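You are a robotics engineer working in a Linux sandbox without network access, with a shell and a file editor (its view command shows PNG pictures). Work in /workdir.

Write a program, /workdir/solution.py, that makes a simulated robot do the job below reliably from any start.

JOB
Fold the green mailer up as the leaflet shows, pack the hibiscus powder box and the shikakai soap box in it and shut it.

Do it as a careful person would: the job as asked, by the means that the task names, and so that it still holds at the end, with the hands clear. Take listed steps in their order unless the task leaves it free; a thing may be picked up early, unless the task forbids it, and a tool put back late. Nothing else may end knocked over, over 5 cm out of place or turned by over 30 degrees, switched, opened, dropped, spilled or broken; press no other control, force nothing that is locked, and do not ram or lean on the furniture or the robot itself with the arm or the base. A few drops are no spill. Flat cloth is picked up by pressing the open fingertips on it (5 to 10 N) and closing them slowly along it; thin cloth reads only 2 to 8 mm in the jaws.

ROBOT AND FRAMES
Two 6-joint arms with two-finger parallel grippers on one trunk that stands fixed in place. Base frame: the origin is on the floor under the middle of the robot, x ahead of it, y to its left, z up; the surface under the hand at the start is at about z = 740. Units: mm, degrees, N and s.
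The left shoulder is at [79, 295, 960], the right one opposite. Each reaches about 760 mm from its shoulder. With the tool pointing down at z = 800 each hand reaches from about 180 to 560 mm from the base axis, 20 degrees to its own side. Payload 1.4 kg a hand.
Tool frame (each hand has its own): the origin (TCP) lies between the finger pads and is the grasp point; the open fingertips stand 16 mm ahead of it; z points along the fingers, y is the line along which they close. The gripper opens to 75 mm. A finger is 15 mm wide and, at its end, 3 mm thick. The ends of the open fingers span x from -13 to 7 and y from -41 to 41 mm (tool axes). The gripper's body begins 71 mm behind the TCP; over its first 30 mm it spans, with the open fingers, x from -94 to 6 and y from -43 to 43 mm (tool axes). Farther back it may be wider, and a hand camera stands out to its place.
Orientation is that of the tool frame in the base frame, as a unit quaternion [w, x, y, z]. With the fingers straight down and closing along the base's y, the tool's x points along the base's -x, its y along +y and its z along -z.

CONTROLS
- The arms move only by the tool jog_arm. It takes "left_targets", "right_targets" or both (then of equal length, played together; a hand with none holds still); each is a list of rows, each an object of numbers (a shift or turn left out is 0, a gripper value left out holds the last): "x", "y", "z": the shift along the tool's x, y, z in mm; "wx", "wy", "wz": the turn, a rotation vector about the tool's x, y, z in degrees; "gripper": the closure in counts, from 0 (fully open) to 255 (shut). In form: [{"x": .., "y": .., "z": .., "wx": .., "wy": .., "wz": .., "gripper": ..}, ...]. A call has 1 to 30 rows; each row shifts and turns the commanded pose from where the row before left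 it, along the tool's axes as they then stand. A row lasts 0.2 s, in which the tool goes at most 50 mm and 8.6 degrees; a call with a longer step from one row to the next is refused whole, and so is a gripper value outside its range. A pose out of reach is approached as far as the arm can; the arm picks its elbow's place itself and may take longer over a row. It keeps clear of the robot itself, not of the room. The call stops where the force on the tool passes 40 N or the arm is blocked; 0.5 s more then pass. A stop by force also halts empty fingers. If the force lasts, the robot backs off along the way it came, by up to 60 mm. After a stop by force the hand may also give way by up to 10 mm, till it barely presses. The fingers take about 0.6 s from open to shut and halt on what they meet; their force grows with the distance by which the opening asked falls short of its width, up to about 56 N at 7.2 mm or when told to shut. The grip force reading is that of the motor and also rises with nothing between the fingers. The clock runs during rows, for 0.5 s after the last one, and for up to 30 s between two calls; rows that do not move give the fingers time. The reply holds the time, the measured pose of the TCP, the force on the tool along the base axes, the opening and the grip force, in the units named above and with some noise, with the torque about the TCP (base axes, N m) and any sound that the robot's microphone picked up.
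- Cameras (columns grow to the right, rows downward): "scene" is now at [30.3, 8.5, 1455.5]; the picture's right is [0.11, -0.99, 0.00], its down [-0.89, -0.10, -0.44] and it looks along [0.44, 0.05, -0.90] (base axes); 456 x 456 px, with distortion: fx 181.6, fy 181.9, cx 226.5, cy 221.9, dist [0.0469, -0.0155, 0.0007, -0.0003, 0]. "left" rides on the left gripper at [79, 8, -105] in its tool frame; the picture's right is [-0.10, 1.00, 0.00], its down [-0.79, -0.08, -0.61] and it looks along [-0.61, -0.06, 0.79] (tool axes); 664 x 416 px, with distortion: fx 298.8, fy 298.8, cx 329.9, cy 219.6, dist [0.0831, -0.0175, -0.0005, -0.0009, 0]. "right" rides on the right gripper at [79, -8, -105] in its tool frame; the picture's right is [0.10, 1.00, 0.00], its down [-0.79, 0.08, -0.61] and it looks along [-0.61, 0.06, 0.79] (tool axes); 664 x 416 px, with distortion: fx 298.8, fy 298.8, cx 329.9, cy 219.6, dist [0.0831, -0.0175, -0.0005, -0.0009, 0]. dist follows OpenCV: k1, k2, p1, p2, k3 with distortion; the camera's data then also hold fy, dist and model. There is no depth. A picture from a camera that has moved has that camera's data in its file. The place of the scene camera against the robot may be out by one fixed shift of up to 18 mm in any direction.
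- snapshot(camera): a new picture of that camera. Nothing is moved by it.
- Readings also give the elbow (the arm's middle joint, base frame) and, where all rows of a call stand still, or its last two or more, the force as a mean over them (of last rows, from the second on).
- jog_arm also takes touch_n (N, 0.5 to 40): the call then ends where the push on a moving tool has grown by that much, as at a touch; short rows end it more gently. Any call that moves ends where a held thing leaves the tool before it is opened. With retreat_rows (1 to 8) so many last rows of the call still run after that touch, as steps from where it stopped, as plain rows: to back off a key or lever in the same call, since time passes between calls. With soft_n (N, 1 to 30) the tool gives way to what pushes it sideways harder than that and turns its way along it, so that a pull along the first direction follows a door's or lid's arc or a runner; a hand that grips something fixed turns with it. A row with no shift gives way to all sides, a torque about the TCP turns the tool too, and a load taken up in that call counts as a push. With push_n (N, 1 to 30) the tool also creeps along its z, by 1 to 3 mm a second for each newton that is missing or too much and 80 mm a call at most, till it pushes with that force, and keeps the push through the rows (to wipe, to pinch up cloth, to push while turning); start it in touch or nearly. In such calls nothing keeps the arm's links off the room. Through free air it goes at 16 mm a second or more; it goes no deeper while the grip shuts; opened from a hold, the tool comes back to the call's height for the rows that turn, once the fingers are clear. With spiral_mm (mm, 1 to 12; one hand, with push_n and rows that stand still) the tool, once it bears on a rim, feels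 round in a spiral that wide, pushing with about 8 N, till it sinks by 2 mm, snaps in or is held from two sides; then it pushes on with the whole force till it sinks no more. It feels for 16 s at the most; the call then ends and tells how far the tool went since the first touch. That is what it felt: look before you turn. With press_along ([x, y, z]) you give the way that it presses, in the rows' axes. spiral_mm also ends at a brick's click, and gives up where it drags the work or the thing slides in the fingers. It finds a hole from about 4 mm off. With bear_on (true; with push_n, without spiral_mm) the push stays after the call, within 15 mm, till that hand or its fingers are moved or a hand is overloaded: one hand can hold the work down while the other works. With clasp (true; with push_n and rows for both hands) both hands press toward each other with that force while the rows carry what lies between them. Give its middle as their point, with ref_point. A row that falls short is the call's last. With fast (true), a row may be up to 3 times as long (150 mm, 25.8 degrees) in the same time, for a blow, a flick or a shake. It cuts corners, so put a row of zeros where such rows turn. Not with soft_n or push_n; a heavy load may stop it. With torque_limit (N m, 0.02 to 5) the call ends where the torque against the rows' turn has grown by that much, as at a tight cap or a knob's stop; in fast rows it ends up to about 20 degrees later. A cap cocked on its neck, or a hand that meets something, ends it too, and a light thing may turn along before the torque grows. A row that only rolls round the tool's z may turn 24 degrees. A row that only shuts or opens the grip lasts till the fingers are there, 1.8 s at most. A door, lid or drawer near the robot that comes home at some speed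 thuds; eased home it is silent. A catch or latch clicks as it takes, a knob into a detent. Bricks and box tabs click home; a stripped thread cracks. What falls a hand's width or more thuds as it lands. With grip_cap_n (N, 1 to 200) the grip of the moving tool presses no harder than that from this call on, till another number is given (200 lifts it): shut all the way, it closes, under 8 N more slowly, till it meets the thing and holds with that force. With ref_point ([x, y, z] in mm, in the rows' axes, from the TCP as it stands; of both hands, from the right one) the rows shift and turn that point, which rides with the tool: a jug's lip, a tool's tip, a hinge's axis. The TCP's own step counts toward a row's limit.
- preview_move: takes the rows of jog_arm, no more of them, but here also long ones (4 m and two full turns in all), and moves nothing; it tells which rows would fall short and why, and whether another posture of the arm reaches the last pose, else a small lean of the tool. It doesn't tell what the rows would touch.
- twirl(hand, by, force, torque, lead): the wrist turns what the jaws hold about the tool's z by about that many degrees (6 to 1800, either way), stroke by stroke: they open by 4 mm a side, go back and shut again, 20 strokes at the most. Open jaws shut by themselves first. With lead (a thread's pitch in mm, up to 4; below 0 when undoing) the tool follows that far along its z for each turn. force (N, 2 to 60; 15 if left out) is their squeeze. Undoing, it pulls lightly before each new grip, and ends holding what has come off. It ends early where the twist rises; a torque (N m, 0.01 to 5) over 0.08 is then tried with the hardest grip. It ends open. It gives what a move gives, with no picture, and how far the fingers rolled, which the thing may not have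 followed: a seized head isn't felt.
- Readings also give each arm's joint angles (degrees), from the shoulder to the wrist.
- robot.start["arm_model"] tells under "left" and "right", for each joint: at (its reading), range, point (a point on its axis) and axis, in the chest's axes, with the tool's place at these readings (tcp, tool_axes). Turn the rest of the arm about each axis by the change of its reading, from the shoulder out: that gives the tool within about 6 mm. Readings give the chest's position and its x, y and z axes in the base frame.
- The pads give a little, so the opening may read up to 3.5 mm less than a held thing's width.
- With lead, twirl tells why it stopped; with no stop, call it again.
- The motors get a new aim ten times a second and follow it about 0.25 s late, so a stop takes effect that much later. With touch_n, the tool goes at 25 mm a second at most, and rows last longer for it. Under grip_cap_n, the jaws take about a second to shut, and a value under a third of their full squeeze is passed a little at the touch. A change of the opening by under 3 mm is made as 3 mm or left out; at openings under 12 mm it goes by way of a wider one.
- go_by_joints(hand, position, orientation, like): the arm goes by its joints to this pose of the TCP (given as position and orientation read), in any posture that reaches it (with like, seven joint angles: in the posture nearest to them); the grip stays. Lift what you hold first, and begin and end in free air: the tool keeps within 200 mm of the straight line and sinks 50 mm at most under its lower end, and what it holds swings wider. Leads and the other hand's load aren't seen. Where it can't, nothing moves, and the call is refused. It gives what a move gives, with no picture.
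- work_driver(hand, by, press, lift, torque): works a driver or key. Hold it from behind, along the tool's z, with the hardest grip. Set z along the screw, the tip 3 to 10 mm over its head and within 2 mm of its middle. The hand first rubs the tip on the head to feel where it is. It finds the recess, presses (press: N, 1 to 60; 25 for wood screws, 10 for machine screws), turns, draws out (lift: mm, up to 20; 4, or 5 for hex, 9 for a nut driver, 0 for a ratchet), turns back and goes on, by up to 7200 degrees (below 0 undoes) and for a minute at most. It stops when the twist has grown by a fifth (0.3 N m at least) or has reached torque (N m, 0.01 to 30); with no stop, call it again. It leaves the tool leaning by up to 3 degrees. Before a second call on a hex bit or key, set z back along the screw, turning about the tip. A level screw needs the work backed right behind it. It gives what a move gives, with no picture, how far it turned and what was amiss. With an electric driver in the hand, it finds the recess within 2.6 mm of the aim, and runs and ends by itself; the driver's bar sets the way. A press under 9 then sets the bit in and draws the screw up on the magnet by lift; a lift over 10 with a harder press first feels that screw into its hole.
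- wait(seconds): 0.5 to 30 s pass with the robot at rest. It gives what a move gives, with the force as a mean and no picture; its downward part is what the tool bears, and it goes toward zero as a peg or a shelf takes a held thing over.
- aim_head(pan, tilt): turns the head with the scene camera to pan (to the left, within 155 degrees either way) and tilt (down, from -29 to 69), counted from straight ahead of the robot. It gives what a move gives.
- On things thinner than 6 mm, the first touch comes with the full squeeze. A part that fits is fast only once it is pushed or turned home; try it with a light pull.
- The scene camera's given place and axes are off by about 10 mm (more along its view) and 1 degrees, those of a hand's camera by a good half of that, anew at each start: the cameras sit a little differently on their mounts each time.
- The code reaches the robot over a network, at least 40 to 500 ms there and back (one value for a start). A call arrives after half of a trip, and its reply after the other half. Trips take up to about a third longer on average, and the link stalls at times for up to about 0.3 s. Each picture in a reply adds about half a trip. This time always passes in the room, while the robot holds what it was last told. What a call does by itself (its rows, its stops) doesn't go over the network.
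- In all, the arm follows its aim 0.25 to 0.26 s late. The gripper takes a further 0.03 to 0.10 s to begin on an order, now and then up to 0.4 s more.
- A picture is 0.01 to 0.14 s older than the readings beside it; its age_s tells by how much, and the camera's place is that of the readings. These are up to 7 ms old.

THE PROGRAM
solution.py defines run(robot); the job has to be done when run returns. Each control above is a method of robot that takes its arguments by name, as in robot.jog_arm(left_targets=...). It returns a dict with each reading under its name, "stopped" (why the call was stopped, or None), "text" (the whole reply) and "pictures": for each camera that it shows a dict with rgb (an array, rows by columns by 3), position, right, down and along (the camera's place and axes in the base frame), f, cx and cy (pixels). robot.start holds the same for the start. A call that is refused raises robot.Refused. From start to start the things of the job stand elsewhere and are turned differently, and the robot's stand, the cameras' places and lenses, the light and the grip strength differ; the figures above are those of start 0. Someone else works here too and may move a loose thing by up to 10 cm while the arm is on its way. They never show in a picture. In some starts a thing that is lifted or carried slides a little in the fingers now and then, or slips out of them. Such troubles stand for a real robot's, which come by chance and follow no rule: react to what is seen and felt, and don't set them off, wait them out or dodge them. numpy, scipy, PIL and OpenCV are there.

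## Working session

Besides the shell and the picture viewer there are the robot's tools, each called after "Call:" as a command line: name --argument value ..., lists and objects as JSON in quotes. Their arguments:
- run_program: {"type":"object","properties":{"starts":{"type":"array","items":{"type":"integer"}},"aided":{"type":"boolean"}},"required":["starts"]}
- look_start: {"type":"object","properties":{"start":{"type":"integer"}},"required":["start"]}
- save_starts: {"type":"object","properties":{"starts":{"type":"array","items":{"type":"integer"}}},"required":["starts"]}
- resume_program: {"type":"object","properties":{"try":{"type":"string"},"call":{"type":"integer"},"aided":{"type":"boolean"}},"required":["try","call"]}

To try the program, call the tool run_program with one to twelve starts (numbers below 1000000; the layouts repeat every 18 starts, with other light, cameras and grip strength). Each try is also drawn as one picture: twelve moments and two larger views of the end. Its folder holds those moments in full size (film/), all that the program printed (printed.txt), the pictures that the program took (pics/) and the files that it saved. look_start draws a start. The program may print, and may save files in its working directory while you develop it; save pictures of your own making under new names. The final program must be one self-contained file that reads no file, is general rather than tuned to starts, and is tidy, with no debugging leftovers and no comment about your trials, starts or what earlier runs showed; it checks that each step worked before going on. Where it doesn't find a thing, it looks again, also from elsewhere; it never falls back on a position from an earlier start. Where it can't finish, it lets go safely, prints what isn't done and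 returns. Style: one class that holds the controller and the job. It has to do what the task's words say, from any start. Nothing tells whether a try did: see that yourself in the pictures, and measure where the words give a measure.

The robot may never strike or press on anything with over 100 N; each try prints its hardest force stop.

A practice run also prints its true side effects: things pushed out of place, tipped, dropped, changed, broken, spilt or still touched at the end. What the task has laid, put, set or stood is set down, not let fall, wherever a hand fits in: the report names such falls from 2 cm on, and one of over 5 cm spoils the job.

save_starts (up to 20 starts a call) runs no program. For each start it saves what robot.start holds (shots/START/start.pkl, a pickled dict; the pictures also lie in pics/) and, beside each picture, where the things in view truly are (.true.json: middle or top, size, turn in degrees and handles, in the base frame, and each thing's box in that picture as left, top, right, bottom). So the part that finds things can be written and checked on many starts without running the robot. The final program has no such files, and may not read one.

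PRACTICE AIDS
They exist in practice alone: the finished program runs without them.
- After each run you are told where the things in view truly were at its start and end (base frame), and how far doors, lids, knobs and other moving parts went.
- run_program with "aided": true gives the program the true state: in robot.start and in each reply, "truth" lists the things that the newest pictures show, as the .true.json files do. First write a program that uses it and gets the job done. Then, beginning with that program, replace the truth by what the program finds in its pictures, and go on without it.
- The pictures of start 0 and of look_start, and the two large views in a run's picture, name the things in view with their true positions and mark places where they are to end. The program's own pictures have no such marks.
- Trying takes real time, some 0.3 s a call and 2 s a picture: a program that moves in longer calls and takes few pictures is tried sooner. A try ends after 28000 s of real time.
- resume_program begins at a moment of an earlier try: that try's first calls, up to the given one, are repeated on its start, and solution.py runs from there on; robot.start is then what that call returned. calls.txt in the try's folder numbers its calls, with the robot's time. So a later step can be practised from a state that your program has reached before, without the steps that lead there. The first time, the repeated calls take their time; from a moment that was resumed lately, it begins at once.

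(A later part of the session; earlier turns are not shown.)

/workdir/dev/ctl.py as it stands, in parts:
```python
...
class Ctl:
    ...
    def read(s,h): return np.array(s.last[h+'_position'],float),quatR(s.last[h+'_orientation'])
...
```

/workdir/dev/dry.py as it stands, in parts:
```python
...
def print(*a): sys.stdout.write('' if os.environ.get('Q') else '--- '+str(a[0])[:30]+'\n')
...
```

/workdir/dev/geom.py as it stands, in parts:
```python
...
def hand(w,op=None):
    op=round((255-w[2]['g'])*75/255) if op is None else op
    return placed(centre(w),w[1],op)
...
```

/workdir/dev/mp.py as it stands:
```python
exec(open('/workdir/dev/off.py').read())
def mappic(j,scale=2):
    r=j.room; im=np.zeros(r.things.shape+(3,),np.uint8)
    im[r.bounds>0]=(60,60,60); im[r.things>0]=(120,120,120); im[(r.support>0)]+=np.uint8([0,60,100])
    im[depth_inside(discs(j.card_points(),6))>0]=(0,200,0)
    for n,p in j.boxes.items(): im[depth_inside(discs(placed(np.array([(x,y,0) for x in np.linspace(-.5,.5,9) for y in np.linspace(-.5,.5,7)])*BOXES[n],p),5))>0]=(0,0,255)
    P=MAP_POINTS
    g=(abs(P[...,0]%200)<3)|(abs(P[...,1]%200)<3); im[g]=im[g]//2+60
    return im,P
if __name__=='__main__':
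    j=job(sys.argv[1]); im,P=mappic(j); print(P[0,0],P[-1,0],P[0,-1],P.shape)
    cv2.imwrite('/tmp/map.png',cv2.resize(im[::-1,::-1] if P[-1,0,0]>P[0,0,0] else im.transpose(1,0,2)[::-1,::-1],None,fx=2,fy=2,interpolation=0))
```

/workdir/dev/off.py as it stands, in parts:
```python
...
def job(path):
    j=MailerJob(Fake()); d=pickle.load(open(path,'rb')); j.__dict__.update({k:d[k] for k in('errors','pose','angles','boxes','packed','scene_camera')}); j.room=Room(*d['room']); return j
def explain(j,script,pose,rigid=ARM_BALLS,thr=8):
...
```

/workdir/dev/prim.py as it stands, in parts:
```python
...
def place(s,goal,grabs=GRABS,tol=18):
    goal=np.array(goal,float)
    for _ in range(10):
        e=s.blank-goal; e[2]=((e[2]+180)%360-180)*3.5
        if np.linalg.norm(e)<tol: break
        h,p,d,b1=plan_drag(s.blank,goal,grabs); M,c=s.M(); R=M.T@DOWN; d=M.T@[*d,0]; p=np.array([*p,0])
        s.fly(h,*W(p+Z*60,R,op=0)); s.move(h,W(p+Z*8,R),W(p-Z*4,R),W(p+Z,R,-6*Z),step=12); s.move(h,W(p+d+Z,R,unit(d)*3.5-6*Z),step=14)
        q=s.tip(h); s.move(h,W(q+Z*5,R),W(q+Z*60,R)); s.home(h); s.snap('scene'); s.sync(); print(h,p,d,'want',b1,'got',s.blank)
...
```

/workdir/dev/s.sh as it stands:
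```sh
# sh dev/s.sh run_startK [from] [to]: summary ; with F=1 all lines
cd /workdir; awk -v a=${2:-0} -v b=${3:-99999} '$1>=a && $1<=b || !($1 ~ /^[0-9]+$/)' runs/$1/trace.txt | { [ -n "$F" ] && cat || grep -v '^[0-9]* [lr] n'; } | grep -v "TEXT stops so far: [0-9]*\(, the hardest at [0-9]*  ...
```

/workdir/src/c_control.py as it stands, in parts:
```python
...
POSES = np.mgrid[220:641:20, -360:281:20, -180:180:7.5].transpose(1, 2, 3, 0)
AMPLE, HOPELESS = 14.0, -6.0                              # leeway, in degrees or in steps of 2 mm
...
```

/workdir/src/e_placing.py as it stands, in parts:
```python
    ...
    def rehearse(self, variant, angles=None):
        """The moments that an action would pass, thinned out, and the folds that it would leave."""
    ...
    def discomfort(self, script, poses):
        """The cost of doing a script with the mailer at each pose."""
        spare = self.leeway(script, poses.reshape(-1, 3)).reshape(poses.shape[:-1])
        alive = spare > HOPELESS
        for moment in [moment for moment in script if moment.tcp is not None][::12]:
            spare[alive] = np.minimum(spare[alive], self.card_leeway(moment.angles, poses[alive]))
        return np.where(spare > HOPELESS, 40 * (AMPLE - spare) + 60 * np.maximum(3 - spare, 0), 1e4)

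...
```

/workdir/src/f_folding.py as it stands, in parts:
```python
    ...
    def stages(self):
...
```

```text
truly, at the end (base frame, mm): green mailer middle [382.0, -173.0, 741.0], turned 140.0 degrees; hibiscus powder box middle [564.0, 13.0, 749.0], turned 111.0 degrees; green mailer inside top [379.0, -177.0, 743.0], turned 140.0 degrees; shikakai soap box middle [405.0, 106.0, 749.0], turned -162.0 degrees; green mailer lid middle [270.0, -307.0, 741.0], turned to -0.0 degrees (shut 90.0, open 0.0); green mailer right lid wing middle [189.0, -240.0, 741.0], turned to 0.0 degrees (shut 90.0, open 0.0); green mailer tuck flap middle [217.0, -371.0, 741.0], turned to -0.0 degrees (shut 90.0, open 0.0); green mailer back wall middle [325.0, -241.0, 741.0], turned to -0.0 degrees (shut 90.0, open 0.0); green mailer right back ear middle [238.0, -166.0, 741.0], turned to 0.0 degrees (shut 90.0, open 0.0); green mailer left lid wing middle [351.0, -375.0, 741.0], turned to 0.0 degrees (shut 90.0, open 0.0); green mailer left back ear middle [415.0, -314.0, 741.0], turned to 0.0 degrees (shut 90.0, open 0.0); green mailer right outer wall middle [286.0, -93.0, 741.0], turned to -0.0 degrees (shut 90.0, open 0.0); green mailer right wall top middle [259.0, -71.0, 741.0], turned to 0.0 degrees (shut 90.0, open 0.0); green mailer right inner wall middle [233.0, -49.0, 741.0], turned to 0.0 degrees (shut 90.0, open 0.0); green mailer left outer wall middle [478.0, -254.0, 741.0], turned to -0.0 degrees (shut 90.0, open 0.0); green mailer left wall top middle [505.0, -276.0, 741.0], turned to 0.0 degrees (shut 90.0, open 0.0)
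truly, parts that move: green mailer back wall turns from 90 (shut) to 0 (open) degrees: -0 at the start, -0 to -0 on the way, -0 at the end; green mailer lid turns from 90 (shut) to 0 (open) degrees: -0 at the start, -0 to -0 on the way, -0 at the end; green mailer right front ear turns from 90 (shut) to 0 (open) degrees: -0 at the start, -0 to -0 on the way, -0 at the end; green mailer right back ear turns from 90 (shut) to 0 (open) degrees: 0 at the start, 0 to 0 on the way, 0 at the end; green mailer left back ear turns from 90 (shut) to 0 (open) degrees: 0 at the start, 0 to 0 on the way, 0 at the end; green mailer right lid wing turns from 90 (shut) to 0 (open) degrees: 0 at the start, 0 to 0 on the way, 0 at the end; green mailer right outer wall turns from 90 (shut) to 0 (open) degrees: -0 at the start, -0 to -0 on the way, -0 at the end; green mailer right inner wall turns from 90 (shut) to 0 (open) degrees: 0 at the start, 0 to 0 on the way, 0 at the end
Not finished (dev stop): the front wall is not up; the back wall is not up; the right ears are not in; the left ears are not in; the right side is not locked; the left side is not locked; the hibiscus powder box is not packed; the shikakai soap box is not packed; the right wing is not in; the left wing is not in; the lid is not shut

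start 43: the program ran to its end; ended at 82 s after 42 calls; force stops 0; side effects: none; picture: runs/088_start43/film.png
truly, at the start (base frame, mm): green mailer middle [287.0, -96.0, 741.0], turned -145.0 degrees; hibiscus powder box middle [584.0, -135.0, 749.0], turned 93.0 degrees; green mailer inside top [289.0, -99.0, 743.0], turned -145.0 degrees; shikakai soap box middle [493.0, 98.0, 749.0], turned -2.0 degrees; green mailer back wall middle [337.0, -168.0, 741.0], turned to -0.0 degrees (shut 90.0, open 0.0); green mailer lid middle [387.0, -239.0, 741.0], turned to -0.0 degrees (shut 90.0, open 0.0); green mailer right back ear middle [243.0, -233.0, 741.0], turned to 0.0 degrees (shut 90.0, open 0.0); green mailer right lid wing middle [301.0, -299.0, 741.0], turned to 0.0 degrees (shut 90.0, open 0.0); green mailer tuck flap middle [435.0, -306.0, 741.0], turned to -0.0 degrees (shut 90.0, open 0.0); green mailer left lid wing middle [473.0, -178.0, 741.0], turned to 0.0 degrees (shut 90.0, open 0.0); green mailer left back ear middle [431.0, -101.0, 741.0], turned to 0.0 degrees (shut 90.0, open 0.0); green mailer right outer wall middle [184.0, -168.0, 741.0], turned to -0.0 degrees (shut 90.0, open 0.0); green mailer left outer wall middle [389.0, -24.0, 741.0], turned to -0.0 degrees (shut 90.0, open 0.0); green mailer front wall middle [236.0, -24.0, 741.0], turned to 0.0 degrees (shut 90.0, open 0.0); green mailer left wall top middle [417.0, -4.0, 741.0], turned to 0.0 degrees (shut 90.0, open 0.0); green mailer left front ear middle [331.0, 41.0, 741.0], turned to -0.0 degrees (shut 90.0, open 0.0)
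truly, at the end (base frame, mm): green mailer middle [287.0, -96.0, 741.0], turned -145.0 degrees; hibiscus powder box middle [584.0, -135.0, 749.0], turned 93.0 degrees; green mailer inside top [289.0, -99.0, 743.0], turned -145.0 degrees; shikakai soap box middle [493.0, 98.0, 749.0], turned -2.0 degrees; green mailer right back ear middle [243.0, -233.0, 741.0], turned to 0.0 degrees (shut 90.0, open 0.0); green mailer right lid wing middle [301.0, -299.0, 741.0], turned to 0.0 degrees (shut 90.0, open 0.0); green mailer right outer wall middle [184.0, -168.0, 741.0], turned to -0.0 degrees (shut 90.0, open 0.0); green mailer back wall middle [337.0, -168.0, 741.0], turned to -0.0 degrees (shut 90.0, open 0.0); green mailer lid middle [387.0, -239.0, 741.0], turned to -0.0 degrees (shut 90.0, open 0.0); green mailer tuck flap middle [435.0, -306.0, 741.0], turned to -0.0 degrees (shut 90.0, open 0.0); green mailer front wall middle [236.0, -24.0, 741.0], turned to 0.0 degrees (shut 90.0, open 0.0); green mailer left front ear middle [331.0, 41.0, 741.0], turned to -0.0 degrees (shut 90.0, open 0.0); green mailer left lid wing middle [473.0, -178.0, 741.0], turned to 0.0 degrees (shut 90.0, open 0.0); green mailer left back ear middle [431.0, -101.0, 741.0], turned to 0.0 degrees (shut 90.0, open 0.0); green mailer left outer wall middle [389.0, -24.0, 741.0], turned to -0.0 degrees (shut 90.0, open 0.0); mailer leaflet middle [598.0, -427.0, 873.0], turned -134.0 degrees
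truly, parts that move: green mailer back wall turns from 90 (shut) to 0 (open) degrees: -0 at the start, -0 to -0 on the way, -0 at the end; green mailer lid turns from 90 (shut) to 0 (open) degrees: -0 at the start, -0 to -0 on the way, -0 at the end; green mailer right back ear turns from 90 (shut) to 0 (open) degrees: 0 at the start, 0 to 0 on the way, 0 at the end; green mailer right lid wing turns from 90 (shut) to 0 (open) degrees: 0 at the start, 0 to 0 on the way, 0 at the end; green mailer tuck flap turns from 90 (shut) to 0 (open) degrees: -0 at the start, -0 to -0 on the way, -0 at the end; green mailer left lid wing turns from 90 (shut) to 0 (open) degrees: 0 at the start, 0 to 0 on the way, 0 at the end; green mailer left back ear turns from 90 (shut) to 0 (open) degrees: 0 at the start, 0 to 0 on the way, 0 at the end; green mailer right outer wall turns from 90 (shut) to 0 (open) degrees: -0 at the start, -0 to -0 on the way, -0 at the end
Not finished (dev stop): the front wall is not up; the back wall is not up; the right ears are not in; the left ears are not in; the right side is not locked; the left side is not locked; the hibiscus powder box is not packed; the shikakai soap box is not packed; the right wing is not in; the left wing is not in; the lid is not shut

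start 44: the program ran to its end; ended at 80 s after 42 calls; force stops 0; side effects: none; picture: runs/088_start44/film.png
truly, at the start (base frame, mm): green mailer middle [321.0, -131.0, 741.0], turned -169.0 degrees; hibiscus powder box middle [611.0, 100.0, 749.0], turned -8.0 degrees; green mailer inside top [321.0, -135.0, 743.0], turned -169.0 degrees; shikakai soap box middle [449.0, 91.0, 749.0], turned -59.0 degrees; green mailer back wall middle [337.0, -218.0, 741.0], turned to -0.0 degrees (shut 90.0, open 0.0); green mailer right outer wall middle [198.0, -155.0, 741.0], turned to -0.0 degrees (shut 90.0, open 0.0); green mailer front wall middle [304.0, -45.0, 741.0], turned to 0.0 degrees (shut 90.0, open 0.0); green mailer right back ear middle [224.0, -238.0, 741.0], turned to 0.0 degrees (shut 90.0, open 0.0); green mailer right front ear middle [191.0, -68.0, 741.0], turned to -0.0 degrees (shut 90.0, open 0.0); green mailer left outer wall middle [443.0, -107.0, 741.0], turned to -0.0 degrees (shut 90.0, open 0.0); green mailer left back ear middle [450.0, -194.0, 741.0], turned to 0.0 degrees (shut 90.0, open 0.0); green mailer lid middle [354.0, -302.0, 741.0], turned to -0.0 degrees (shut 90.0, open 0.0); green mailer left front ear middle [417.0, -24.0, 741.0], turned to -0.0 degrees (shut 90.0, open 0.0); green mailer right lid wing middle [251.0, -323.0, 741.0], turned to 0.0 degrees (shut 90.0, open 0.0); green mailer left wall top middle [477.0, -100.0, 741.0], turned to 0.0 degrees (shut 90.0, open 0.0); green mailer left lid wing middle [457.0, -282.0, 741.0], turned to 0.0 degrees (shut 90.0, open 0.0)
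truly, at the end (base frame, mm): green mailer middle [321.0, -131.0, 741.0], turned -169.0 degrees; hibiscus powder box middle [611.0, 100.0, 749.0], turned -8.0 degrees; green mailer inside top [321.0, -135.0, 743.0], turned -169.0 degrees; shikakai soap box middle [449.0, 91.0, 749.0], turned -59.0 degrees; green mailer right lid wing middle [251.0, -323.0, 741.0], turned to 0.0 degrees (shut 90.0, open 0.0); green mailer right back ear middle [224.0, -238.0, 741.0], turned to 0.0 degrees (shut 90.0, open 0.0); green mailer lid middle [354.0, -302.0, 741.0], turned to -0.0 degrees (shut 90.0, open 0.0); green mailer back wall middle [337.0, -218.0, 741.0], turned to -0.0 degrees (shut 90.0, open 0.0); green mailer right outer wall middle [198.0, -155.0, 741.0], turned to -0.0 degrees (shut 90.0, open 0.0); green mailer tuck flap middle [370.0, -383.0, 741.0], turned to -0.0 degrees (shut 90.0, open 0.0); green mailer left lid wing middle [457.0, -282.0, 741.0], turned to 0.0 degrees (shut 90.0, open 0.0); green mailer right front ear middle [191.0, -68.0, 741.0], turned to -0.0 degrees (shut 90.0, open 0.0); green mailer left back ear middle [450.0, -194.0, 741.0], turned to 0.0 degrees (shut 90.0, open 0.0); green mailer front wall middle [304.0, -45.0, 741.0], turned to 0.0 degrees (shut 90.0, open 0.0); green mailer left outer wall middle [443.0, -107.0, 741.0], turned to -0.0 degrees (shut 90.0, open 0.0); mailer leaflet middle [540.0, -481.0, 873.0], turned -131.0 degrees
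truly, parts that move: green mailer back wall turns from 90 (shut) to 0 (open) degrees: -0 at the start, -0 to -0 on the way, -0 at the end; green mailer right outer wall turns from 90 (shut) to 0 (open) degrees: -0 at the start, -0 to -0 on the way, -0 at the end; green mailer front wall turns from 90 (shut) to 0 (open) degrees: 0 at the start, 0 to 0 on the way, 0 at the end; green mailer right back ear turns from 90 (shut) to 0 (open) degrees: 0 at the start, 0 to 0 on the way, 0 at the end; green mailer right front ear turns from 90 (shut) to 0 (open) degrees: -0 at the start, -0 to -0 on the way, -0 at the end; green mailer left outer wall turns from 90 (shut) to 0 (open) degrees: -0 at the start, -0 to -0 on the way, -0 at the end; green mailer left back ear turns from 90 (shut) to 0 (open) degrees: 0 at the start, 0 to 0 on the way, 0 at the end; green mailer lid turns from 90 (shut) to 0 (open) degrees: -0 at the start, -0 to -0 on the way, -0 at the end
Not finished (dev stop): the front wall is not up; the back wall is not up; the right ears are not in; the left ears are not in; the right side is not locked; the left side is not locked; the hibiscus powder box is not packed; the shikakai soap box is not packed; the right wing is not in; the left wing is not in; the lid is not shut

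start 47: the program ran to its end; ended at 74 s after 42 calls; force stops 0; side effects: none; picture: runs/088_start47/film.png
truly, at the start (base frame, mm): green mailer middle [461.0, -266.0, 741.0], turned 95.0 degrees; hibiscus powder box middle [598.0, 135.0, 749.0], turned -169.0 degrees; green mailer inside top [457.0, -267.0, 743.0], turned 95.0 degrees; shikakai soap box middle [588.0, -35.0, 749.0], turned -136.0 degrees; green mailer lid middle [287.0, -281.0, 741.0], turned to -0.0 degrees (shut 90.0, open 0.0); green mailer back wall middle [373.0, -274.0, 741.0], turned to -0.0 degrees (shut 90.0, open 0.0); green mailer right lid wing middle [278.0, -176.0, 741.0], turned to 0.0 degrees (shut 90.0, open 0.0); green mailer tuck flap middle [204.0, -287.0, 741.0], turned to 0.0 degrees (shut 90.0, open 0.0); green mailer right back ear middle [365.0, -159.0, 741.0], turned to 0.0 degrees (shut 90.0, open 0.0); green mailer left lid wing middle [295.0, -385.0, 741.0], turned to 0.0 degrees (shut 90.0, open 0.0); green mailer left back ear middle [384.0, -388.0, 741.0], turned to 0.0 degrees (shut 90.0, open 0.0); green mailer right outer wall middle [450.0, -142.0, 741.0], turned to -0.0 degrees (shut 90.0, open 0.0); green mailer right wall top middle [448.0, -107.0, 741.0], turned to 0.0 degrees (shut 90.0, open 0.0); green mailer left outer wall middle [471.0, -391.0, 741.0], turned to -0.0 degrees (shut 90.0, open 0.0); green mailer right inner wall middle [445.0, -73.0, 741.0], turned to 0.0 degrees (shut 90.0, open 0.0); green mailer left wall top middle [474.0, -426.0, 741.0], turned to 0.0 degrees (shut 90.0, open 0.0)
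truly, at the end (base frame, mm): green mailer middle [461.0, -266.0, 741.0], turned 95.0 degrees; hibiscus powder box middle [598.0, 135.0, 749.0], turned -169.0 degrees; green mailer inside top [457.0, -267.0, 743.0], turned 95.0 degrees; shikakai soap box middle [588.0, -35.0, 749.0], turned -136.0 degrees; green mailer tuck flap middle [204.0, -287.0, 741.0], turned to 0.0 degrees (shut 90.0, open 0.0); green mailer lid middle [287.0, -281.0, 741.0], turned to -0.0 degrees (shut 90.0, open 0.0); green mailer right lid wing middle [278.0, -176.0, 741.0], turned to 0.0 degrees (shut 90.0, open 0.0); green mailer left lid wing middle [295.0, -385.0, 741.0], turned to 0.0 degrees (shut 90.0, open 0.0); green mailer back wall middle [373.0, -274.0, 741.0], turned to -0.0 degrees (shut 90.0, open 0.0); green mailer right back ear middle [365.0, -159.0, 741.0], turned to 0.0 degrees (shut 90.0, open 0.0); green mailer left back ear middle [384.0, -388.0, 741.0], turned to 0.0 degrees (shut 90.0, open 0.0); folded uniform shorts middle [43.0, -492.0, 763.0], turned -135.0 degrees; green mailer right outer wall middle [450.0, -142.0, 741.0], turned to -0.0 degrees (shut 90.0, open 0.0); green mailer left outer wall middle [471.0, -391.0, 741.0], turned to -0.0 degrees (shut 90.0, open 0.0); green mailer right wall top middle [448.0, -107.0, 741.0], turned to 0.0 degrees (shut 90.0, open 0.0); green mailer left wall top middle [474.0, -426.0, 741.0], turned to 0.0 degrees (shut 90.0, open 0.0)
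truly, parts that move: green mailer lid turns from 90 (shut) to 0 (open) degrees: -0 at the start, -0 to -0 on the way, -0 at the end; green mailer back wall turns from 90 (shut) to 0 (open) degrees: -0 at the start, -0 to -0 on the way, -0 at the end; green mailer right lid wing turns from 90 (shut) to 0 (open) degrees: 0 at the start, 0 to 0 on the way, 0 at the end; green mailer tuck flap turns from 90 (shut) to 0 (open) degrees: 0 at the start, 0 to 0 on the way, 0 at the end; green mailer right back ear turns from 90 (shut) to 0 (open) degrees: 0 at the start, 0 to 0 on the way, 0 at the end; green mailer left lid wing turns from 90 (shut) to 0 (open) degrees: 0 at the start, 0 to 0 on the way, 0 at the end; green mailer left back ear turns from 90 (shut) to 0 (open) degrees: 0 at the start, 0 to 0 on the way, 0 at the end; green mailer right outer wall turns from 90 (shut) to 0 (open) degrees: -0 at the start, -0 to -0 on the way, -0 at the end
Not finished (dev stop): the front wall is not up; the back wall is not up; the right ears are not in; the left ears are not in; the right side is not locked; the left side is not locked; the hibiscus powder box is not packed; the shikakai soap box is not packed; the right wing is not in; the left wing is not in; the lid is not shut

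start 48: the program ran to its end; ended at 153 s after 78 calls; force stops 0; side effects: none; picture: runs/088_start48/film.png
truly, at the start (base frame, mm): green mailer middle [317.0, -98.0, 741.0], turned -108.0 degrees; hibiscus powder box middle [682.0, 15.0, 749.0], turned -136.0 degrees; green mailer inside top [321.0, -99.0, 743.0], turned -108.0 degrees; shikakai soap box middle [516.0, 36.0, 749.0], turned 60.0 degrees; green mailer left inner wall middle [377.0, 87.0, 741.0], turned to 0.0 degrees (shut 90.0, open 0.0); green mailer left wall top middle [367.0, 54.0, 741.0], turned to 0.0 degrees (shut 90.0, open 0.0); green mailer left front ear middle [270.0, 38.0, 741.0], turned to -0.0 degrees (shut 90.0, open 0.0); green mailer left outer wall middle [356.0, 21.0, 741.0], turned to -0.0 degrees (shut 90.0, open 0.0); green mailer right outer wall middle [279.0, -217.0, 741.0], turned to -0.0 degrees (shut 90.0, open 0.0); green mailer right wall top middle [268.0, -250.0, 741.0], turned to 0.0 degrees (shut 90.0, open 0.0); green mailer right front ear middle [199.0, -181.0, 741.0], turned to -0.0 degrees (shut 90.0, open 0.0); green mailer right back ear middle [364.0, -234.0, 741.0], turned to 0.0 degrees (shut 90.0, open 0.0); green mailer front wall middle [234.0, -71.0, 741.0], turned to 0.0 degrees (shut 90.0, open 0.0); green mailer right inner wall middle [257.0, -283.0, 741.0], turned to 0.0 degrees (shut 90.0, open 0.0); green mailer back wall middle [401.0, -125.0, 741.0], turned to -0.0 degrees (shut 90.0, open 0.0); green mailer left back ear middle [435.0, -16.0, 741.0], turned to 0.0 degrees (shut 90.0, open 0.0)
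truly, at the end (base frame, mm): green mailer middle [317.0, -98.0, 741.0], turned -108.0 degrees; hibiscus powder box middle [682.0, 15.0, 749.0], turned -136.0 degrees; green mailer inside top [321.0, -99.0, 743.0], turned -108.0 degrees; shikakai soap box middle [516.0, 36.0, 749.0], turned 60.0 degrees; green mailer right inner wall middle [257.0, -283.0, 741.0], turned to 0.0 degrees (shut 90.0, open 0.0); green mailer right wall top middle [268.0, -250.0, 741.0], turned to 0.0 degrees (shut 90.0, open 0.0); green mailer right outer wall middle [279.0, -217.0, 741.0], turned to -0.0 degrees (shut 90.0, open 0.0); green mailer right front ear middle [199.0, -181.0, 741.0], turned to -0.0 degrees (shut 90.0, open 0.0); green mailer right back ear middle [364.0, -234.0, 741.0], turned to 0.0 degrees (shut 90.0, open 0.0); green mailer front wall middle [234.0, -71.0, 741.0], turned to 0.0 degrees (shut 90.0, open 0.0); green mailer right lid wing middle [451.0, -252.0, 741.0], turned to 0.0 degrees (shut 90.0, open 0.0); green mailer back wall middle [401.0, -125.0, 741.0], turned to -0.0 degrees (shut 90.0, open 0.0); green mailer left inner wall middle [377.0, 87.0, 741.0], turned to 0.0 degrees (shut 90.0, open 0.0); green mailer left front ear middle [270.0, 38.0, 741.0], turned to -0.0 degrees (shut 90.0, open 0.0); green mailer left wall top middle [367.0, 54.0, 741.0], turned to 0.0 degrees (shut 90.0, open 0.0); green mailer lid middle [483.0, -152.0, 741.0], turned to -0.0 degrees (shut 90.0, open 0.0)
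truly, parts that move: green mailer left inner wall turns from 90 (shut) to 0 (open) degrees: 0 at the start, 0 to 0 on the way, 0 at the end; green mailer left wall top turns from 90 (shut) to 0 (open) degrees: 0 at the start, 0 to 0 on the way, 0 at the end; green mailer left front ear turns from 90 (shut) to 0 (open) degrees: -0 at the start, -0 to -0 on the way, -0 at the end; green mailer left outer wall turns from 90 (shut) to 0 (open) degrees: -0 at the start, -0 to -0 on the way, -0 at the end; green mailer right outer wall turns from 90 (shut) to 0 (open) degrees: -0 at the start, -0 to -0 on the way, -0 at the end; green mailer right wall top turns from 90 (shut) to 0 (open) degrees: 0 at the start, 0 to 0 on the way, 0 at the end; green mailer right front ear turns from 90 (shut) to 0 (open) degrees: -0 at the start, -0 to -0 on the way, -0 at the end; green mailer right back ear turns from 90 (shut) to 0 (open) degrees: 0 at the start, 0 to 0 on the way, 0 at the end
Not finished (dev stop): the front wall is not up; the back wall is not up; the right ears are not in; the left ears are not in; the right side is not locked; the left side is not locked; the hibiscus powder box is not packed; the shikakai soap box is not packed; the right wing is not in; the left wing is not in; the lid is not shut

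start 51: the program ran to its end; ended at 96 s after 42 calls; force stops 0; side effects: none; picture: runs/088_start51/film.png
truly, at the start (base frame, mm): green mailer middle [303.0, -90.0, 741.0], turned -149.0 degrees; hibiscus powder box middle [582.0, 21.0, 749.0], turned 86.0 degrees; green mailer inside top [305.0, -93.0, 743.0], turned -149.0 degrees; shikakai soap box middle [508.0, 120.0, 749.0], turned 151.0 degrees; green mailer back wall middle [349.0, -165.0, 741.0], turned to -0.0 degrees (shut 90.0, open 0.0); green mailer lid middle [394.0, -239.0, 741.0], turned to -0.0 degrees (shut 90.0, open 0.0); green mailer right back ear middle [250.0, -224.0, 741.0], turned to 0.0 degrees (shut 90.0, open 0.0); green mailer left back ear middle [447.0, -104.0, 741.0], turned to 0.0 degrees (shut 90.0, open 0.0); green mailer right lid wing middle [305.0, -294.0, 741.0], turned to 0.0 degrees (shut 90.0, open 0.0); green mailer left lid wing middle [484.0, -184.0, 741.0], turned to 0.0 degrees (shut 90.0, open 0.0); green mailer right outer wall middle [197.0, -155.0, 741.0], turned to -0.0 degrees (shut 90.0, open 0.0); green mailer left outer wall middle [410.0, -25.0, 741.0], turned to -0.0 degrees (shut 90.0, open 0.0); green mailer tuck flap middle [437.0, -309.0, 741.0], turned to -0.0 degrees (shut 90.0, open 0.0); green mailer front wall middle [258.0, -15.0, 741.0], turned to 0.0 degrees (shut 90.0, open 0.0); green mailer left wall top middle [440.0, -6.0, 741.0], turned to 0.0 degrees (shut 90.0, open 0.0); green mailer left front ear middle [356.0, 44.0, 741.0], turned to -0.0 degrees (shut 90.0, open 0.0)
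truly, at the end (base frame, mm): green mailer middle [303.0, -90.0, 741.0], turned -149.0 degrees; hibiscus powder box middle [582.0, 21.0, 749.0], turned 86.0 degrees; green mailer inside top [305.0, -93.0, 743.0], turned -149.0 degrees; shikakai soap box middle [508.0, 120.0, 749.0], turned 151.0 degrees; green mailer right back ear middle [250.0, -224.0, 741.0], turned to 0.0 degrees (shut 90.0, open 0.0); green mailer right lid wing middle [305.0, -294.0, 741.0], turned to 0.0 degrees (shut 90.0, open 0.0); green mailer right outer wall middle [197.0, -155.0, 741.0], turned to -0.0 degrees (shut 90.0, open 0.0); green mailer back wall middle [349.0, -165.0, 741.0], turned to -0.0 degrees (shut 90.0, open 0.0); green mailer lid middle [394.0, -239.0, 741.0], turned to -0.0 degrees (shut 90.0, open 0.0); green mailer tuck flap middle [437.0, -309.0, 741.0], turned to -0.0 degrees (shut 90.0, open 0.0); green mailer left front ear middle [356.0, 44.0, 741.0], turned to -0.0 degrees (shut 90.0, open 0.0); green mailer left lid wing middle [484.0, -184.0, 741.0], turned to 0.0 degrees (shut 90.0, open 0.0); green mailer front wall middle [258.0, -15.0, 741.0], turned to 0.0 degrees (shut 90.0, open 0.0); green mailer left back ear middle [447.0, -104.0, 741.0], turned to 0.0 degrees (shut 90.0, open 0.0); green mailer left outer wall middle [410.0, -25.0, 741.0], turned to -0.0 degrees (shut 90.0, open 0.0); uniform shorts middle [122.0, -619.0, 767.0], its own corners (two of the hem, then the upper outer ends) [[149.0, -641.0, 746.0], [159.0, -648.0, 753.0], [91.0, -671.0, 745.0], [43.0, -564.0, 747.0]], the middle of its top edge [8.0, -647.0, 749.0], 34% lying open
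truly, parts that move: green mailer back wall turns from 90 (shut) to 0 (open) degrees: -0 at the start, -0 to -0 on the way, -0 at the end; green mailer lid turns from 90 (shut) to 0 (open) degrees: -0 at the start, -0 to -0 on the way, -0 at the end; green mailer right back ear turns from 90 (shut) to 0 (open) degrees: 0 at the start, 0 to 0 on the way, 0 at the end; green mailer left back ear turns from 90 (shut) to 0 (open) degrees: 0 at the start, 0 to 0 on the way, 0 at the end; green mailer right lid wing turns from 90 (shut) to 0 (open) degrees: 0 at the start, 0 to 0 on the way, 0 at the end; green mailer left lid wing turns from 90 (shut) to 0 (open) degrees: 0 at the start, 0 to 0 on the way, 0 at the end; green mailer right outer wall turns from 90 (shut) to 0 (open) degrees: -0 at the start, -0 to -0 on the way, -0 at the end; green mailer left outer wall turns from 90 (shut) to 0 (open) degrees: -0 at the start, -0 to -0 on the way, -0 at the end
Not finished (dev stop): the front wall is not up; the back wall is not up; the right ears are not in; the left ears are not in; the right side is not locked; the left side is not locked; the hibiscus powder box is not packed; the shikakai soap box is not packed; the right wing is not in; the left wing is not in; the lid is not shut

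start 52: the program ran to its end; ended at 81 s after 42 calls; force stops 0; side effects: none; picture: runs/088_start52/film.png
truly, at the start (base frame, mm): green mailer middle [314.0, -149.0, 741.0], turned 156.0 degrees; hibiscus powder box middle [501.0, 6.0, 749.0], turned -79.0 degrees; green mailer inside top [313.0, -153.0, 743.0], turned 156.0 degrees; shikakai soap box middle [533.0, 198.0, 749.0], turned -52.0 degrees; green mailer back wall middle [279.0, -230.0, 741.0], turned to -0.0 degrees (shut 90.0, open 0.0); green mailer left back ear middle [385.0, -274.0, 741.0], turned to 0.0 degrees (shut 90.0, open 0.0); green mailer left outer wall middle [429.0, -199.0, 741.0], turned to -0.0 degrees (shut 90.0, open 0.0); green mailer lid middle [245.0, -309.0, 741.0], turned to -0.0 degrees (shut 90.0, open 0.0); green mailer left wall top middle [461.0, -213.0, 741.0], turned to 0.0 degrees (shut 90.0, open 0.0); green mailer left lid wing middle [341.0, -351.0, 741.0], turned to 0.0 degrees (shut 90.0, open 0.0); green mailer front wall middle [349.0, -68.0, 741.0], turned to 0.0 degrees (shut 90.0, open 0.0); green mailer right front ear middle [243.0, -24.0, 741.0], turned to -0.0 degrees (shut 90.0, open 0.0); green mailer left front ear middle [454.0, -115.0, 741.0], turned to -0.0 degrees (shut 90.0, open 0.0); green mailer left inner wall middle [492.0, -226.0, 741.0], turned to 0.0 degrees (shut 90.0, open 0.0); green mailer right back ear middle [174.0, -182.0, 741.0], turned to 0.0 degrees (shut 90.0, open 0.0); green mailer right outer wall middle [200.0, -99.0, 741.0], turned to -0.0 degrees (shut 90.0, open 0.0)
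truly, at the end (base frame, mm): green mailer middle [314.0, -149.0, 741.0], turned 156.0 degrees; hibiscus powder box middle [501.0, 6.0, 749.0], turned -79.0 degrees; green mailer inside top [313.0, -153.0, 743.0], turned 156.0 degrees; shikakai soap box middle [533.0, 198.0, 749.0], turned -52.0 degrees; green mailer lid middle [245.0, -309.0, 741.0], turned to -0.0 degrees (shut 90.0, open 0.0); green mailer back wall middle [279.0, -230.0, 741.0], turned to -0.0 degrees (shut 90.0, open 0.0); green mailer tuck flap middle [212.0, -385.0, 741.0], turned to -0.0 degrees (shut 90.0, open 0.0); green mailer right back ear middle [174.0, -182.0, 741.0], turned to 0.0 degrees (shut 90.0, open 0.0); green mailer left lid wing middle [341.0, -351.0, 741.0], turned to 0.0 degrees (shut 90.0, open 0.0); green mailer left back ear middle [385.0, -274.0, 741.0], turned to 0.0 degrees (shut 90.0, open 0.0); green mailer right outer wall middle [200.0, -99.0, 741.0], turned to -0.0 degrees (shut 90.0, open 0.0); green mailer left outer wall middle [429.0, -199.0, 741.0], turned to -0.0 degrees (shut 90.0, open 0.0); green mailer left wall top middle [461.0, -213.0, 741.0], turned to 0.0 degrees (shut 90.0, open 0.0); green mailer front wall middle [349.0, -68.0, 741.0], turned to 0.0 degrees (shut 90.0, open 0.0); green mailer left inner wall middle [492.0, -226.0, 741.0], turned to 0.0 degrees (shut 90.0, open 0.0); green mailer right front ear middle [243.0, -24.0, 741.0], turned to -0.0 degrees (shut 90.0, open 0.0)
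truly, parts that move: green mailer back wall turns from 90 (shut) to 0 (open) degrees: -0 at the start, -0 to -0 on the way, -0 at the end; green mailer left back ear turns from 90 (shut) to 0 (open) degrees: 0 at the start, 0 to 0 on the way, 0 at the end; green mailer left outer wall turns from 90 (shut) to 0 (open) degrees: -0 at the start, -0 to -0 on the way, -0 at the end; green mailer lid turns from 90 (shut) to 0 (open) degrees: -0 at the start, -0 to -0 on the way, -0 at the end; green mailer left wall top turns from 90 (shut) to 0 (open) degrees: 0 at the start, 0 to 0 on the way, 0 at the end; green mailer left lid wing turns from 90 (shut) to 0 (open) degrees: 0 at the start, 0 to 0 on the way, 0 at the end; green mailer front wall turns from 90 (shut) to 0 (open) degrees: 0 at the start, 0 to 0 on the way, 0 at the end; green mailer right front ear turns from 90 (shut) to 0 (open) degrees: -0 at the start, -0 to -0 on the way, -0 at the end
Not finished (dev stop): the front wall is not up; the back wall is not up; the right ears are not in; the left ears are not in; the right side is not locked; the left side is not locked; the hibiscus powder box is not packed; the shikakai soap box is not packed; the right wing is not in; the left wing is not in; the lid is not shut
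```

```bash
cd /workdir && cat > /tmp/a.py <<'E'
exec(open('/workdir/dev/mp.py').read().split("if __name__")[0])
ims=[]
for f in sorted(glob.glob('runs/088_*/state_*.pkl')):
    j=job(f); im,P=mappic(j); im=np.ascontiguousarray(im[::-1,::-1]); k=int(f.split('start')[1][:2]); cv2.putText(im,'L%d'%(k%18),(5,20),0,0.6,(255,255,255),1); ims.append(cv2.resize(im,None,fx=1.5,fy=1.5))
cv2.imwrite('/tmp/o.png',np.vstack([np.hstack(ims[i:i+3]) for i in (0,3,6)]))
E
python3 /tmp/a.py; grep -h "CAL\|TEXT\|SETB" runs/088_*/trace.txt | cut -c1-60; sh dev/s.sh 088_start48 | head -20; nproc
```

```text
40 CAL 308,-162,-121 mv-8.0,8.9,0.2 -0.1,0.2,0.2,1.5,-0.8,0.
40 CAL 385,-170,94 mv1.7,-2.3,0.7 0.1,-0.1,0.5,-2.7,-0.8,1.4
40 CAL 376,-175,140 mv-3.7,-5.2,-0.0 -0.2,-0.2,0.7,1.6,-1.7,
40 CAL 301,-97,-145 mv10.9,-8.5,-0.0 -0.5,-0.2,0.4,-4.5,-1.8
40 CAL 323,-133,-169 mv1.1,-2.5,0.3 -0.0,0.3,0.1,-0.9,-1.4,-
40 CAL 457,-268,95 mv1.9,-4.3,0.3 -0.2,0.4,0.4,0.2,-1.5,1.8,
76 CAL 312,-103,-108 mv-5.9,3.1,0.3 -0.9,-0.1,0.5,1.0,-3.4,1
40 CAL 307,-86,-148 mv5.4,1.1,-0.9 -0.1,-0.1,0.9,0.6,1.6,-0.
40 CAL 306,-152,156 mv-6.4,-6.5,-0.3 0.0,0.3,0.1,2.8,-0.9,0.
76 CAL 312,-103,-108 mv-5.9,3.1,0.3 -0.9,-0.1,0.5,1.0,-3.4,1.4,0.0,-0.0,0.6,2.5,2.7,2.5,0.6,-0.2,1.4,-0.4,-9.1,-1.0,0.0,0.3 -0.8,0.3,0.6,0.7,-0.6,-0.1,-0.0,0.1,0.4,2.0,-1
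76 SAVE the front wall is not up t143 real99
76 > recover
78 END real102
2
```

View /tmp/o.png

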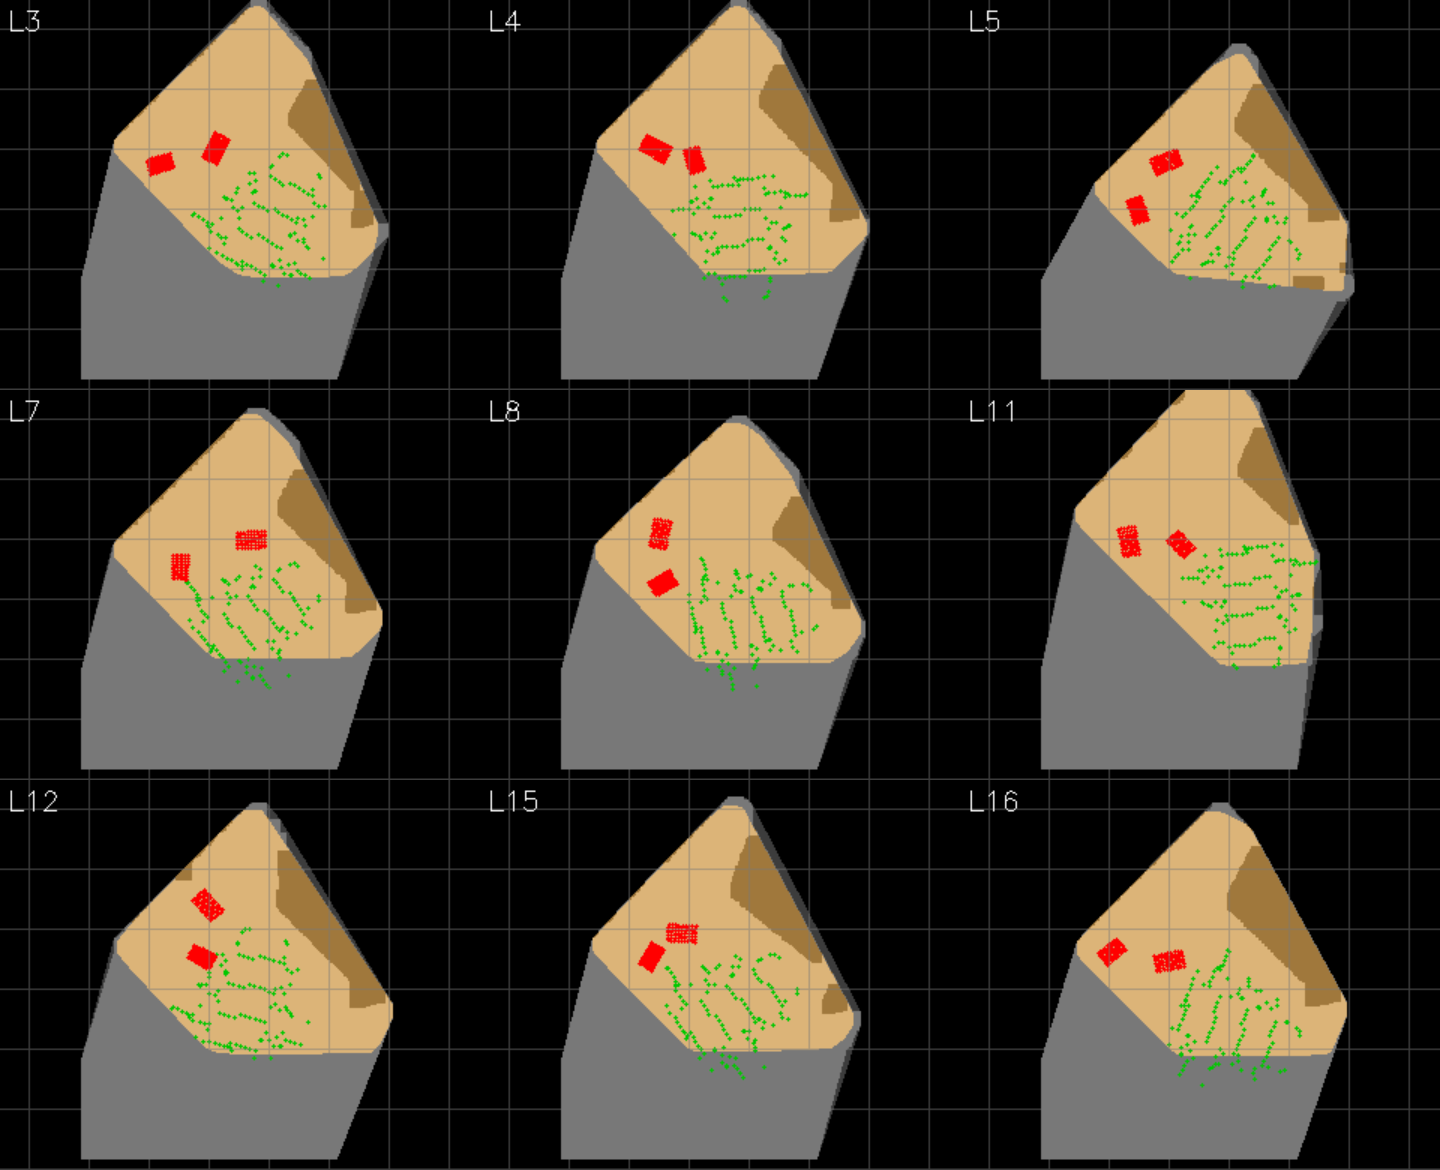

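```bash
cd /workdir && cat > dev/fe.py <<'E'
exec(open('/workdir/dev/mp.py').read().split("if __name__")[0])
def table(j,why=False):
    angles=j.angles; out=[]; P=POSES.reshape(-1,3)
    for st in j.stages():
        scs,ends=zip(*(j.rehearse(v,angles) for v in st.variants))
        c=np.array([j.discomfort(s,P) for s in scs]); v,b=np.unravel_index(c.argmin(),c.shape); angles=ends[v]
        m=c.min(); lee=AMPLE-m/40 if m<=440 else 3-(m-440)/100
        out.append('%s %.0f/%d'%(st.title[4:9]+st.title[9:13].replace(' ',''),lee,(c<=440).sum()))
        if why and lee<6: print(st.title,v,P[b],explain(j,scs[v],P[b]))
    return ' | '.join(out)
if __name__=='__main__':
    for k in sys.argv[1:]:
        f=glob.glob(f'runs/088_start{k}/state_*.pkl')[0]; j=job(f); t=time.time(); print('L%d'%(int(k)%18),table(j,True),'%.0fs'%(time.time()-t))
E
(python3 dev/fe.py 41 43 48 > /tmp/f1 &) ; python3 dev/fe.py 52 47 44; sleep 5; cat /tmp/f1
```

```text
the back wall is not up 1 [ 300.  -60. -105.] {'arms': (22, 7, 'r', [45, 20, 68]), 'card': (12, 22, 'r', [45, 20, 8]), 'trunk': (14, 38, 'r', [200, 0, 8]), 'cardlee': (2, 32, 'l', [-121, -58, 60])}
L16 frontwal 14/91 | back wall 5/3 | rightear 14/104 | left ears 14/228 | rightsid 11/97 | left side 9/105 | hibiscus 14/8734 | shikakai 14/9000 | rightwin 14/248 | left wing 14/483 | lid isno 14/362 22s
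the back wall is not up 0 [ 420. -100. -105.] {'room': (12, 37, 'r', [183, 73, 162]), 'card': (-5, 22, 'l', [-45, 20, 8]), 'joint3': (5, 32, 'r', [121, -58, 60]), 'trunk': (8, 32, 'r', [121, -58, 60])}
the left side is not locked 0 [ 400.  -180.   -97.5] {'card': (6, 9, 'l', [-168, 0, 3]), 'joint4': (6, 21, 'l', [-92, -5, 112])}
L11 frontwal 14/145 | back wall -1/0 | rightear 14/247 | left ears 14/527 | rightsid 14/110 | left side 5/12 | hibiscus 14/7988 | shikakai 14/8177 | rightwin 14/214 | left wing 14/477 | lid isno 14/165 22s
the back wall is not up 1 [ 300.  -60. -105.] {'joint4': (8, 6, 'l', [-82, 186, 48]), 'card': (13, 22, 'r', [45, 20, 8]), 'trunk': (14, 38, 'r', [200, 0, 8]), 'cardlee': (2, 32, 'l', [-121, -58, 60])}
L8 frontwal 14/125 | back wall 5/4 | rightear 14/175 | left ears 14/307 | rightsid 13/133 | left side 9/99 | hibiscus 14/9134 | shikakai 14/9430 | rightwin 14/336 | left wing 14/523 | lid isno 14/373 25s
the back wall is not up 0 [ 220. -360. -180.] {'room': (-121, 12, 'r', [143, 174, 18]), 'trunk': (-35, 31, 'r', [121, -45, 81]), 'cardlee': (-27, 0, 'r', [82, 186, 53]), 'support': (10, 3, 'r', [86, 186, 3]), 'joint3': (-60, 7, 'l', [-45, 20, 68]), 'joint6': (-139, 38, 'l', [-200, 0, 8]), 'cmd': (-56, 28, 'r', [121, 23, 125]), 'joint4': (-141, 39, 'l', [-200, 0, 73])}
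L5 frontwal 14/53 | back wall -93/0 | rightear 14/53 | left ears 14/82 | rightsid 11/56 | left side 9/42 | hibiscus 14/7645 | shikakai 14/7951 | rightwin 14/158 | left wing 14/251 | lid isno 14/235 20s
the back wall is not up 1 [ 300.  -60. -105.] {'joint4': (7, 6, 'l', [-82, 186, 48]), 'trunk': (14, 38, 'r', [200, 0, 8]), 'cardlee': (2, 32, 'l', [-121, -58, 60])}
L7 frontwal 14/150 | back wall 5/5 | rightear 14/221 | left ears 14/329 | rightsid 14/142 | left side 10/112 | hibiscus 14/9157 | shikakai 14/9397 | rightwin 14/377 | left wing 14/544 | lid isno 14/385 25s
the back wall is not up 1 [ 300.  -60. -105.] {'arms': (20, 7, 'r', [45, 20, 68]), 'card': (23, 22, 'r', [45, 20, 8]), 'trunk': (14, 38, 'r', [200, 0, 8]), 'cardlee': (2, 32, 'l', [-121, -58, 60])}
L12 frontwal 14/151 | back wall 5/3 | rightear 14/203 | left ears 14/301 | rightsid 14/154 | left side 10/121 | hibiscus 14/9351 | shikakai 14/9630 | rightwin 14/296 | left wing 14/517 | lid isno 14/383 26s
```

```bash
cd /workdir && cat > /tmp/a.py <<'E'
exec(open('/workdir/dev/mp.py').read().split("if __name__")[0])
P=POSES.reshape(-1,3)
for k in (41,47,43):
  j=job(glob.glob(f'runs/088_start{k}/state_*.pkl')[0]); j.angles['front']=87
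  for v in j.stages()[1].variants:
    sc,_=j.rehearse(v)
    if k==41 and v.flip>0:
        for i,m in enumerate(sc): print(i,m.hand[0],m.place.round().astype(int).tolist(),end='; ')
        print()
    out=[]
    for a,b in ((0,7),(7,23),(7,22),(22,len(sc)),(26,len(sc)),(0,22),(7,len(sc)),(0,len(sc))):
        c=j.discomfort(sc[a:b],P); m=c.min(); out.append('%d-%d: %.0f/%d/%d'%(a,b,AMPLE-m/40 if m<=440 else 3-(m-440)/100,(c<=440).sum(),(c<=240).sum()))
    print(k%18,v.flip,' | '.join(out))
E
python3 /tmp/a.py
```

```text
0 r [82, 186, 53]; 1 r [82, 186, 12]; 2 r [82, 186, 3]; 3 r [86, 186, 3]; 4 r [86, 186, 3]; 5 r [85, 186, 11]; 6 r [82, 186, 48]; 7 l [-45, 20, 68]; 8 l [-45, 20, 14]; 9 l [-45, 20, -5]; 10 l [-45, 20, 3]; 11 r [143, 174, 68]; 12 r [143, 174, 18]; 13 r [126, 182, 16]; 14 r [117, 183, 29]; 15 r [111, 188, 16]; 16 r [117, 176, 52]; 17 r [118, 159, 80]; 18 r [119, 137, 103]; 19 r [120, 110, 119]; 20 r [121, 82, 127]; 21 r [121, 53, 130]; 22 l [-45, 20, 8]; 23 l [-45, 20, 33]; 24 l [-200, 0, 68]; 25 l [-200, 0, 14]; 26 l [-200, 0, -5]; 27 l [-200, 0, 3]; 28 r [121, 23, 125]; 29 r [121, -5, 114]; 30 r [121, -29, 97]; 31 r [121, -45, 81]; 32 r [121, -58, 60]; 33 r [121, -45, 81]; 34 r [121, -5, 114]; 35 r [121, 34, 128]; 36 r [121, 65, 129]; 37 r [183, 73, 162]; 38 l [-200, 0, 8]; 39 l [-200, 0, 73]; 
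5 1 0-7: 14/2007/1419 | 7-23: 11/50/7 | 7-22: 14/155/75 | 22-40: -93/0/0 | 26-40: -93/0/0 | 0-22: 14/138/62 | 7-40: -93/0/0 | 0-40: -93/0/0
5 -1 0-7: 14/649/351 | 7-23: 6/5/0 | 7-22: 14/215/116 | 22-40: 1/0/0 | 26-40: 6/2/0 | 0-22: 11/20/5 | 7-40: 1/0/0 | 0-40: -93/0/0
11 1 0-7: 14/2623/2018 | 7-23: 11/59/9 | 7-22: 14/501/340 | 22-40: 1/0/0 | 26-40: 12/12/3 | 0-22: 13/153/62 | 7-40: -1/0/0 | 0-40: -1/0/0
11 -1 0-7: 8/92/0 | 7-23: 13/84/16 | 7-22: 14/910/673 | 22-40: 7/7/0 | 26-40: 14/78/39 | 0-22: 8/47/0 | 7-40: 6/2/0 | 0-40: -1/0/0
7 1 0-7: 14/2479/1836 | 7-23: 13/91/21 | 7-22: 14/474/299 | 22-40: -1/0/0 | 26-40: -1/0/0 | 0-22: 14/203/106 | 7-40: -93/0/0 | 0-40: -93/0/0
7 -1 0-7: 14/863/517 | 7-23: 14/188/58 | 7-22: 14/678/478 | 22-40: 11/44/9 | 26-40: 14/49/17 | 0-22: 14/131/56 | 7-40: 11/39/8 | 0-40: 5/5/0
```

```bash
cd /workdir && cat > /tmp/a.py <<'E'
exec(open('/workdir/dev/mp.py').read().split("if __name__")[0])
P=POSES.reshape(-1,3)
for k in (41,47,43):
  j=job(glob.glob(f'runs/088_start{k}/state_*.pkl')[0]); j.angles['front']=87
  for v in j.stages()[1].variants:
    sc,_=j.rehearse(v); out=[]
    for a,b in ((7,23),(23,40),(7,40),(0,40)):
        s=[m for m in sc[a:b] if m.hand==v.worker]
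        c=j.discomfort(s,P); m=c.min(); out.append('%d-%d: %.0f/%d/%d'%(a,b,AMPLE-m/40 if m<=440 else 3-(m-440)/100,(c<=440).sum(),(c<=240).sum()))
    print(k%18,v.flip,' | '.join(out),P[c.argmin()],explain(j,s,P[c.argmin()],thr=12))
E
python3 /tmp/a.py
```

```text
5 1 7-23: 14/185/95 | 23-40: 14/140/47 | 7-40: 1/0/0 | 0-40: 1/0/0 [320.   20.  -82.5] {'cardlee': (2, 22, 'r', [121, -58, 60]), 'room': (7, 7, 'r', [143, 174, 68]), 'trunk': (9, 22, 'r', [121, -58, 60]), 'joint3': (8, 22, 'r', [121, -58, 60])}
5 -1 7-23: 14/253/146 | 23-40: 14/277/138 | 7-40: 9/17/3 | 0-40: 2/0/0 [ 240. -100. -120.] {'cardlee': (-2, 23, 'l', [-121, -45, 81]), 'joint3': (3, 6, 'l', [-82, 186, 48]), 'joint6': (3, 23, 'l', [-121, -45, 81]), 'cmd': (8, 27, 'l', [-183, 73, 162]), 'trunk': (14, 22, 'l', [-121, -58, 60]), 'joint4': (3, 27, 'l', [-183, 73, 162]), 'room': (34, 27, 'l', [-183, 73, 162])}
11 1 7-23: 14/1003/735 | 23-40: 14/1384/1031 | 7-40: 14/513/329 | 0-40: 8/4/0 [420.  -60.  -97.5] {'joint4': (8, 6, 'r', [82, 186, 48]), 'joint6': (11, 21, 'r', [121, -45, 81])}
11 -1 7-23: 14/1519/1182 | 23-40: 14/1439/1116 | 7-40: 14/868/582 | 0-40: -5/0/0 [400.  -20.  -82.5] {'joint4': (4, 22, 'l', [-121, -58, 60]), 'joint3': (-5, 6, 'l', [-82, 186, 48]), 'room': (10, 7, 'l', [-143, 174, 68]), 'cardlee': (-5, 22, 'l', [-121, -58, 60]), 'trunk': (5, 22, 'l', [-121, -58, 60])}
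7 1 7-23: 14/559/361 | 23-40: 14/795/497 | 7-40: 14/146/41 | 0-40: 10/4/1 [340.   20.  -82.5] {'room': (29, 8, 'r', [143, 174, 18]), 'cardlee': (7, 22, 'r', [121, -58, 60]), 'joint3': (10, 22, 'r', [121, -58, 60]), 'trunk': (24, 22, 'r', [121, -58, 60])}
7 -1 7-23: 14/816/591 | 23-40: 14/843/529 | 7-40: 14/237/83 | 0-40: 7/5/0 [ 300.  -60. -105.] {'joint4': (7, 6, 'l', [-82, 186, 48]), 'cardlee': (2, 22, 'l', [-121, -58, 60]), 'trunk': (16, 22, 'l', [-121, -58, 60])}
```

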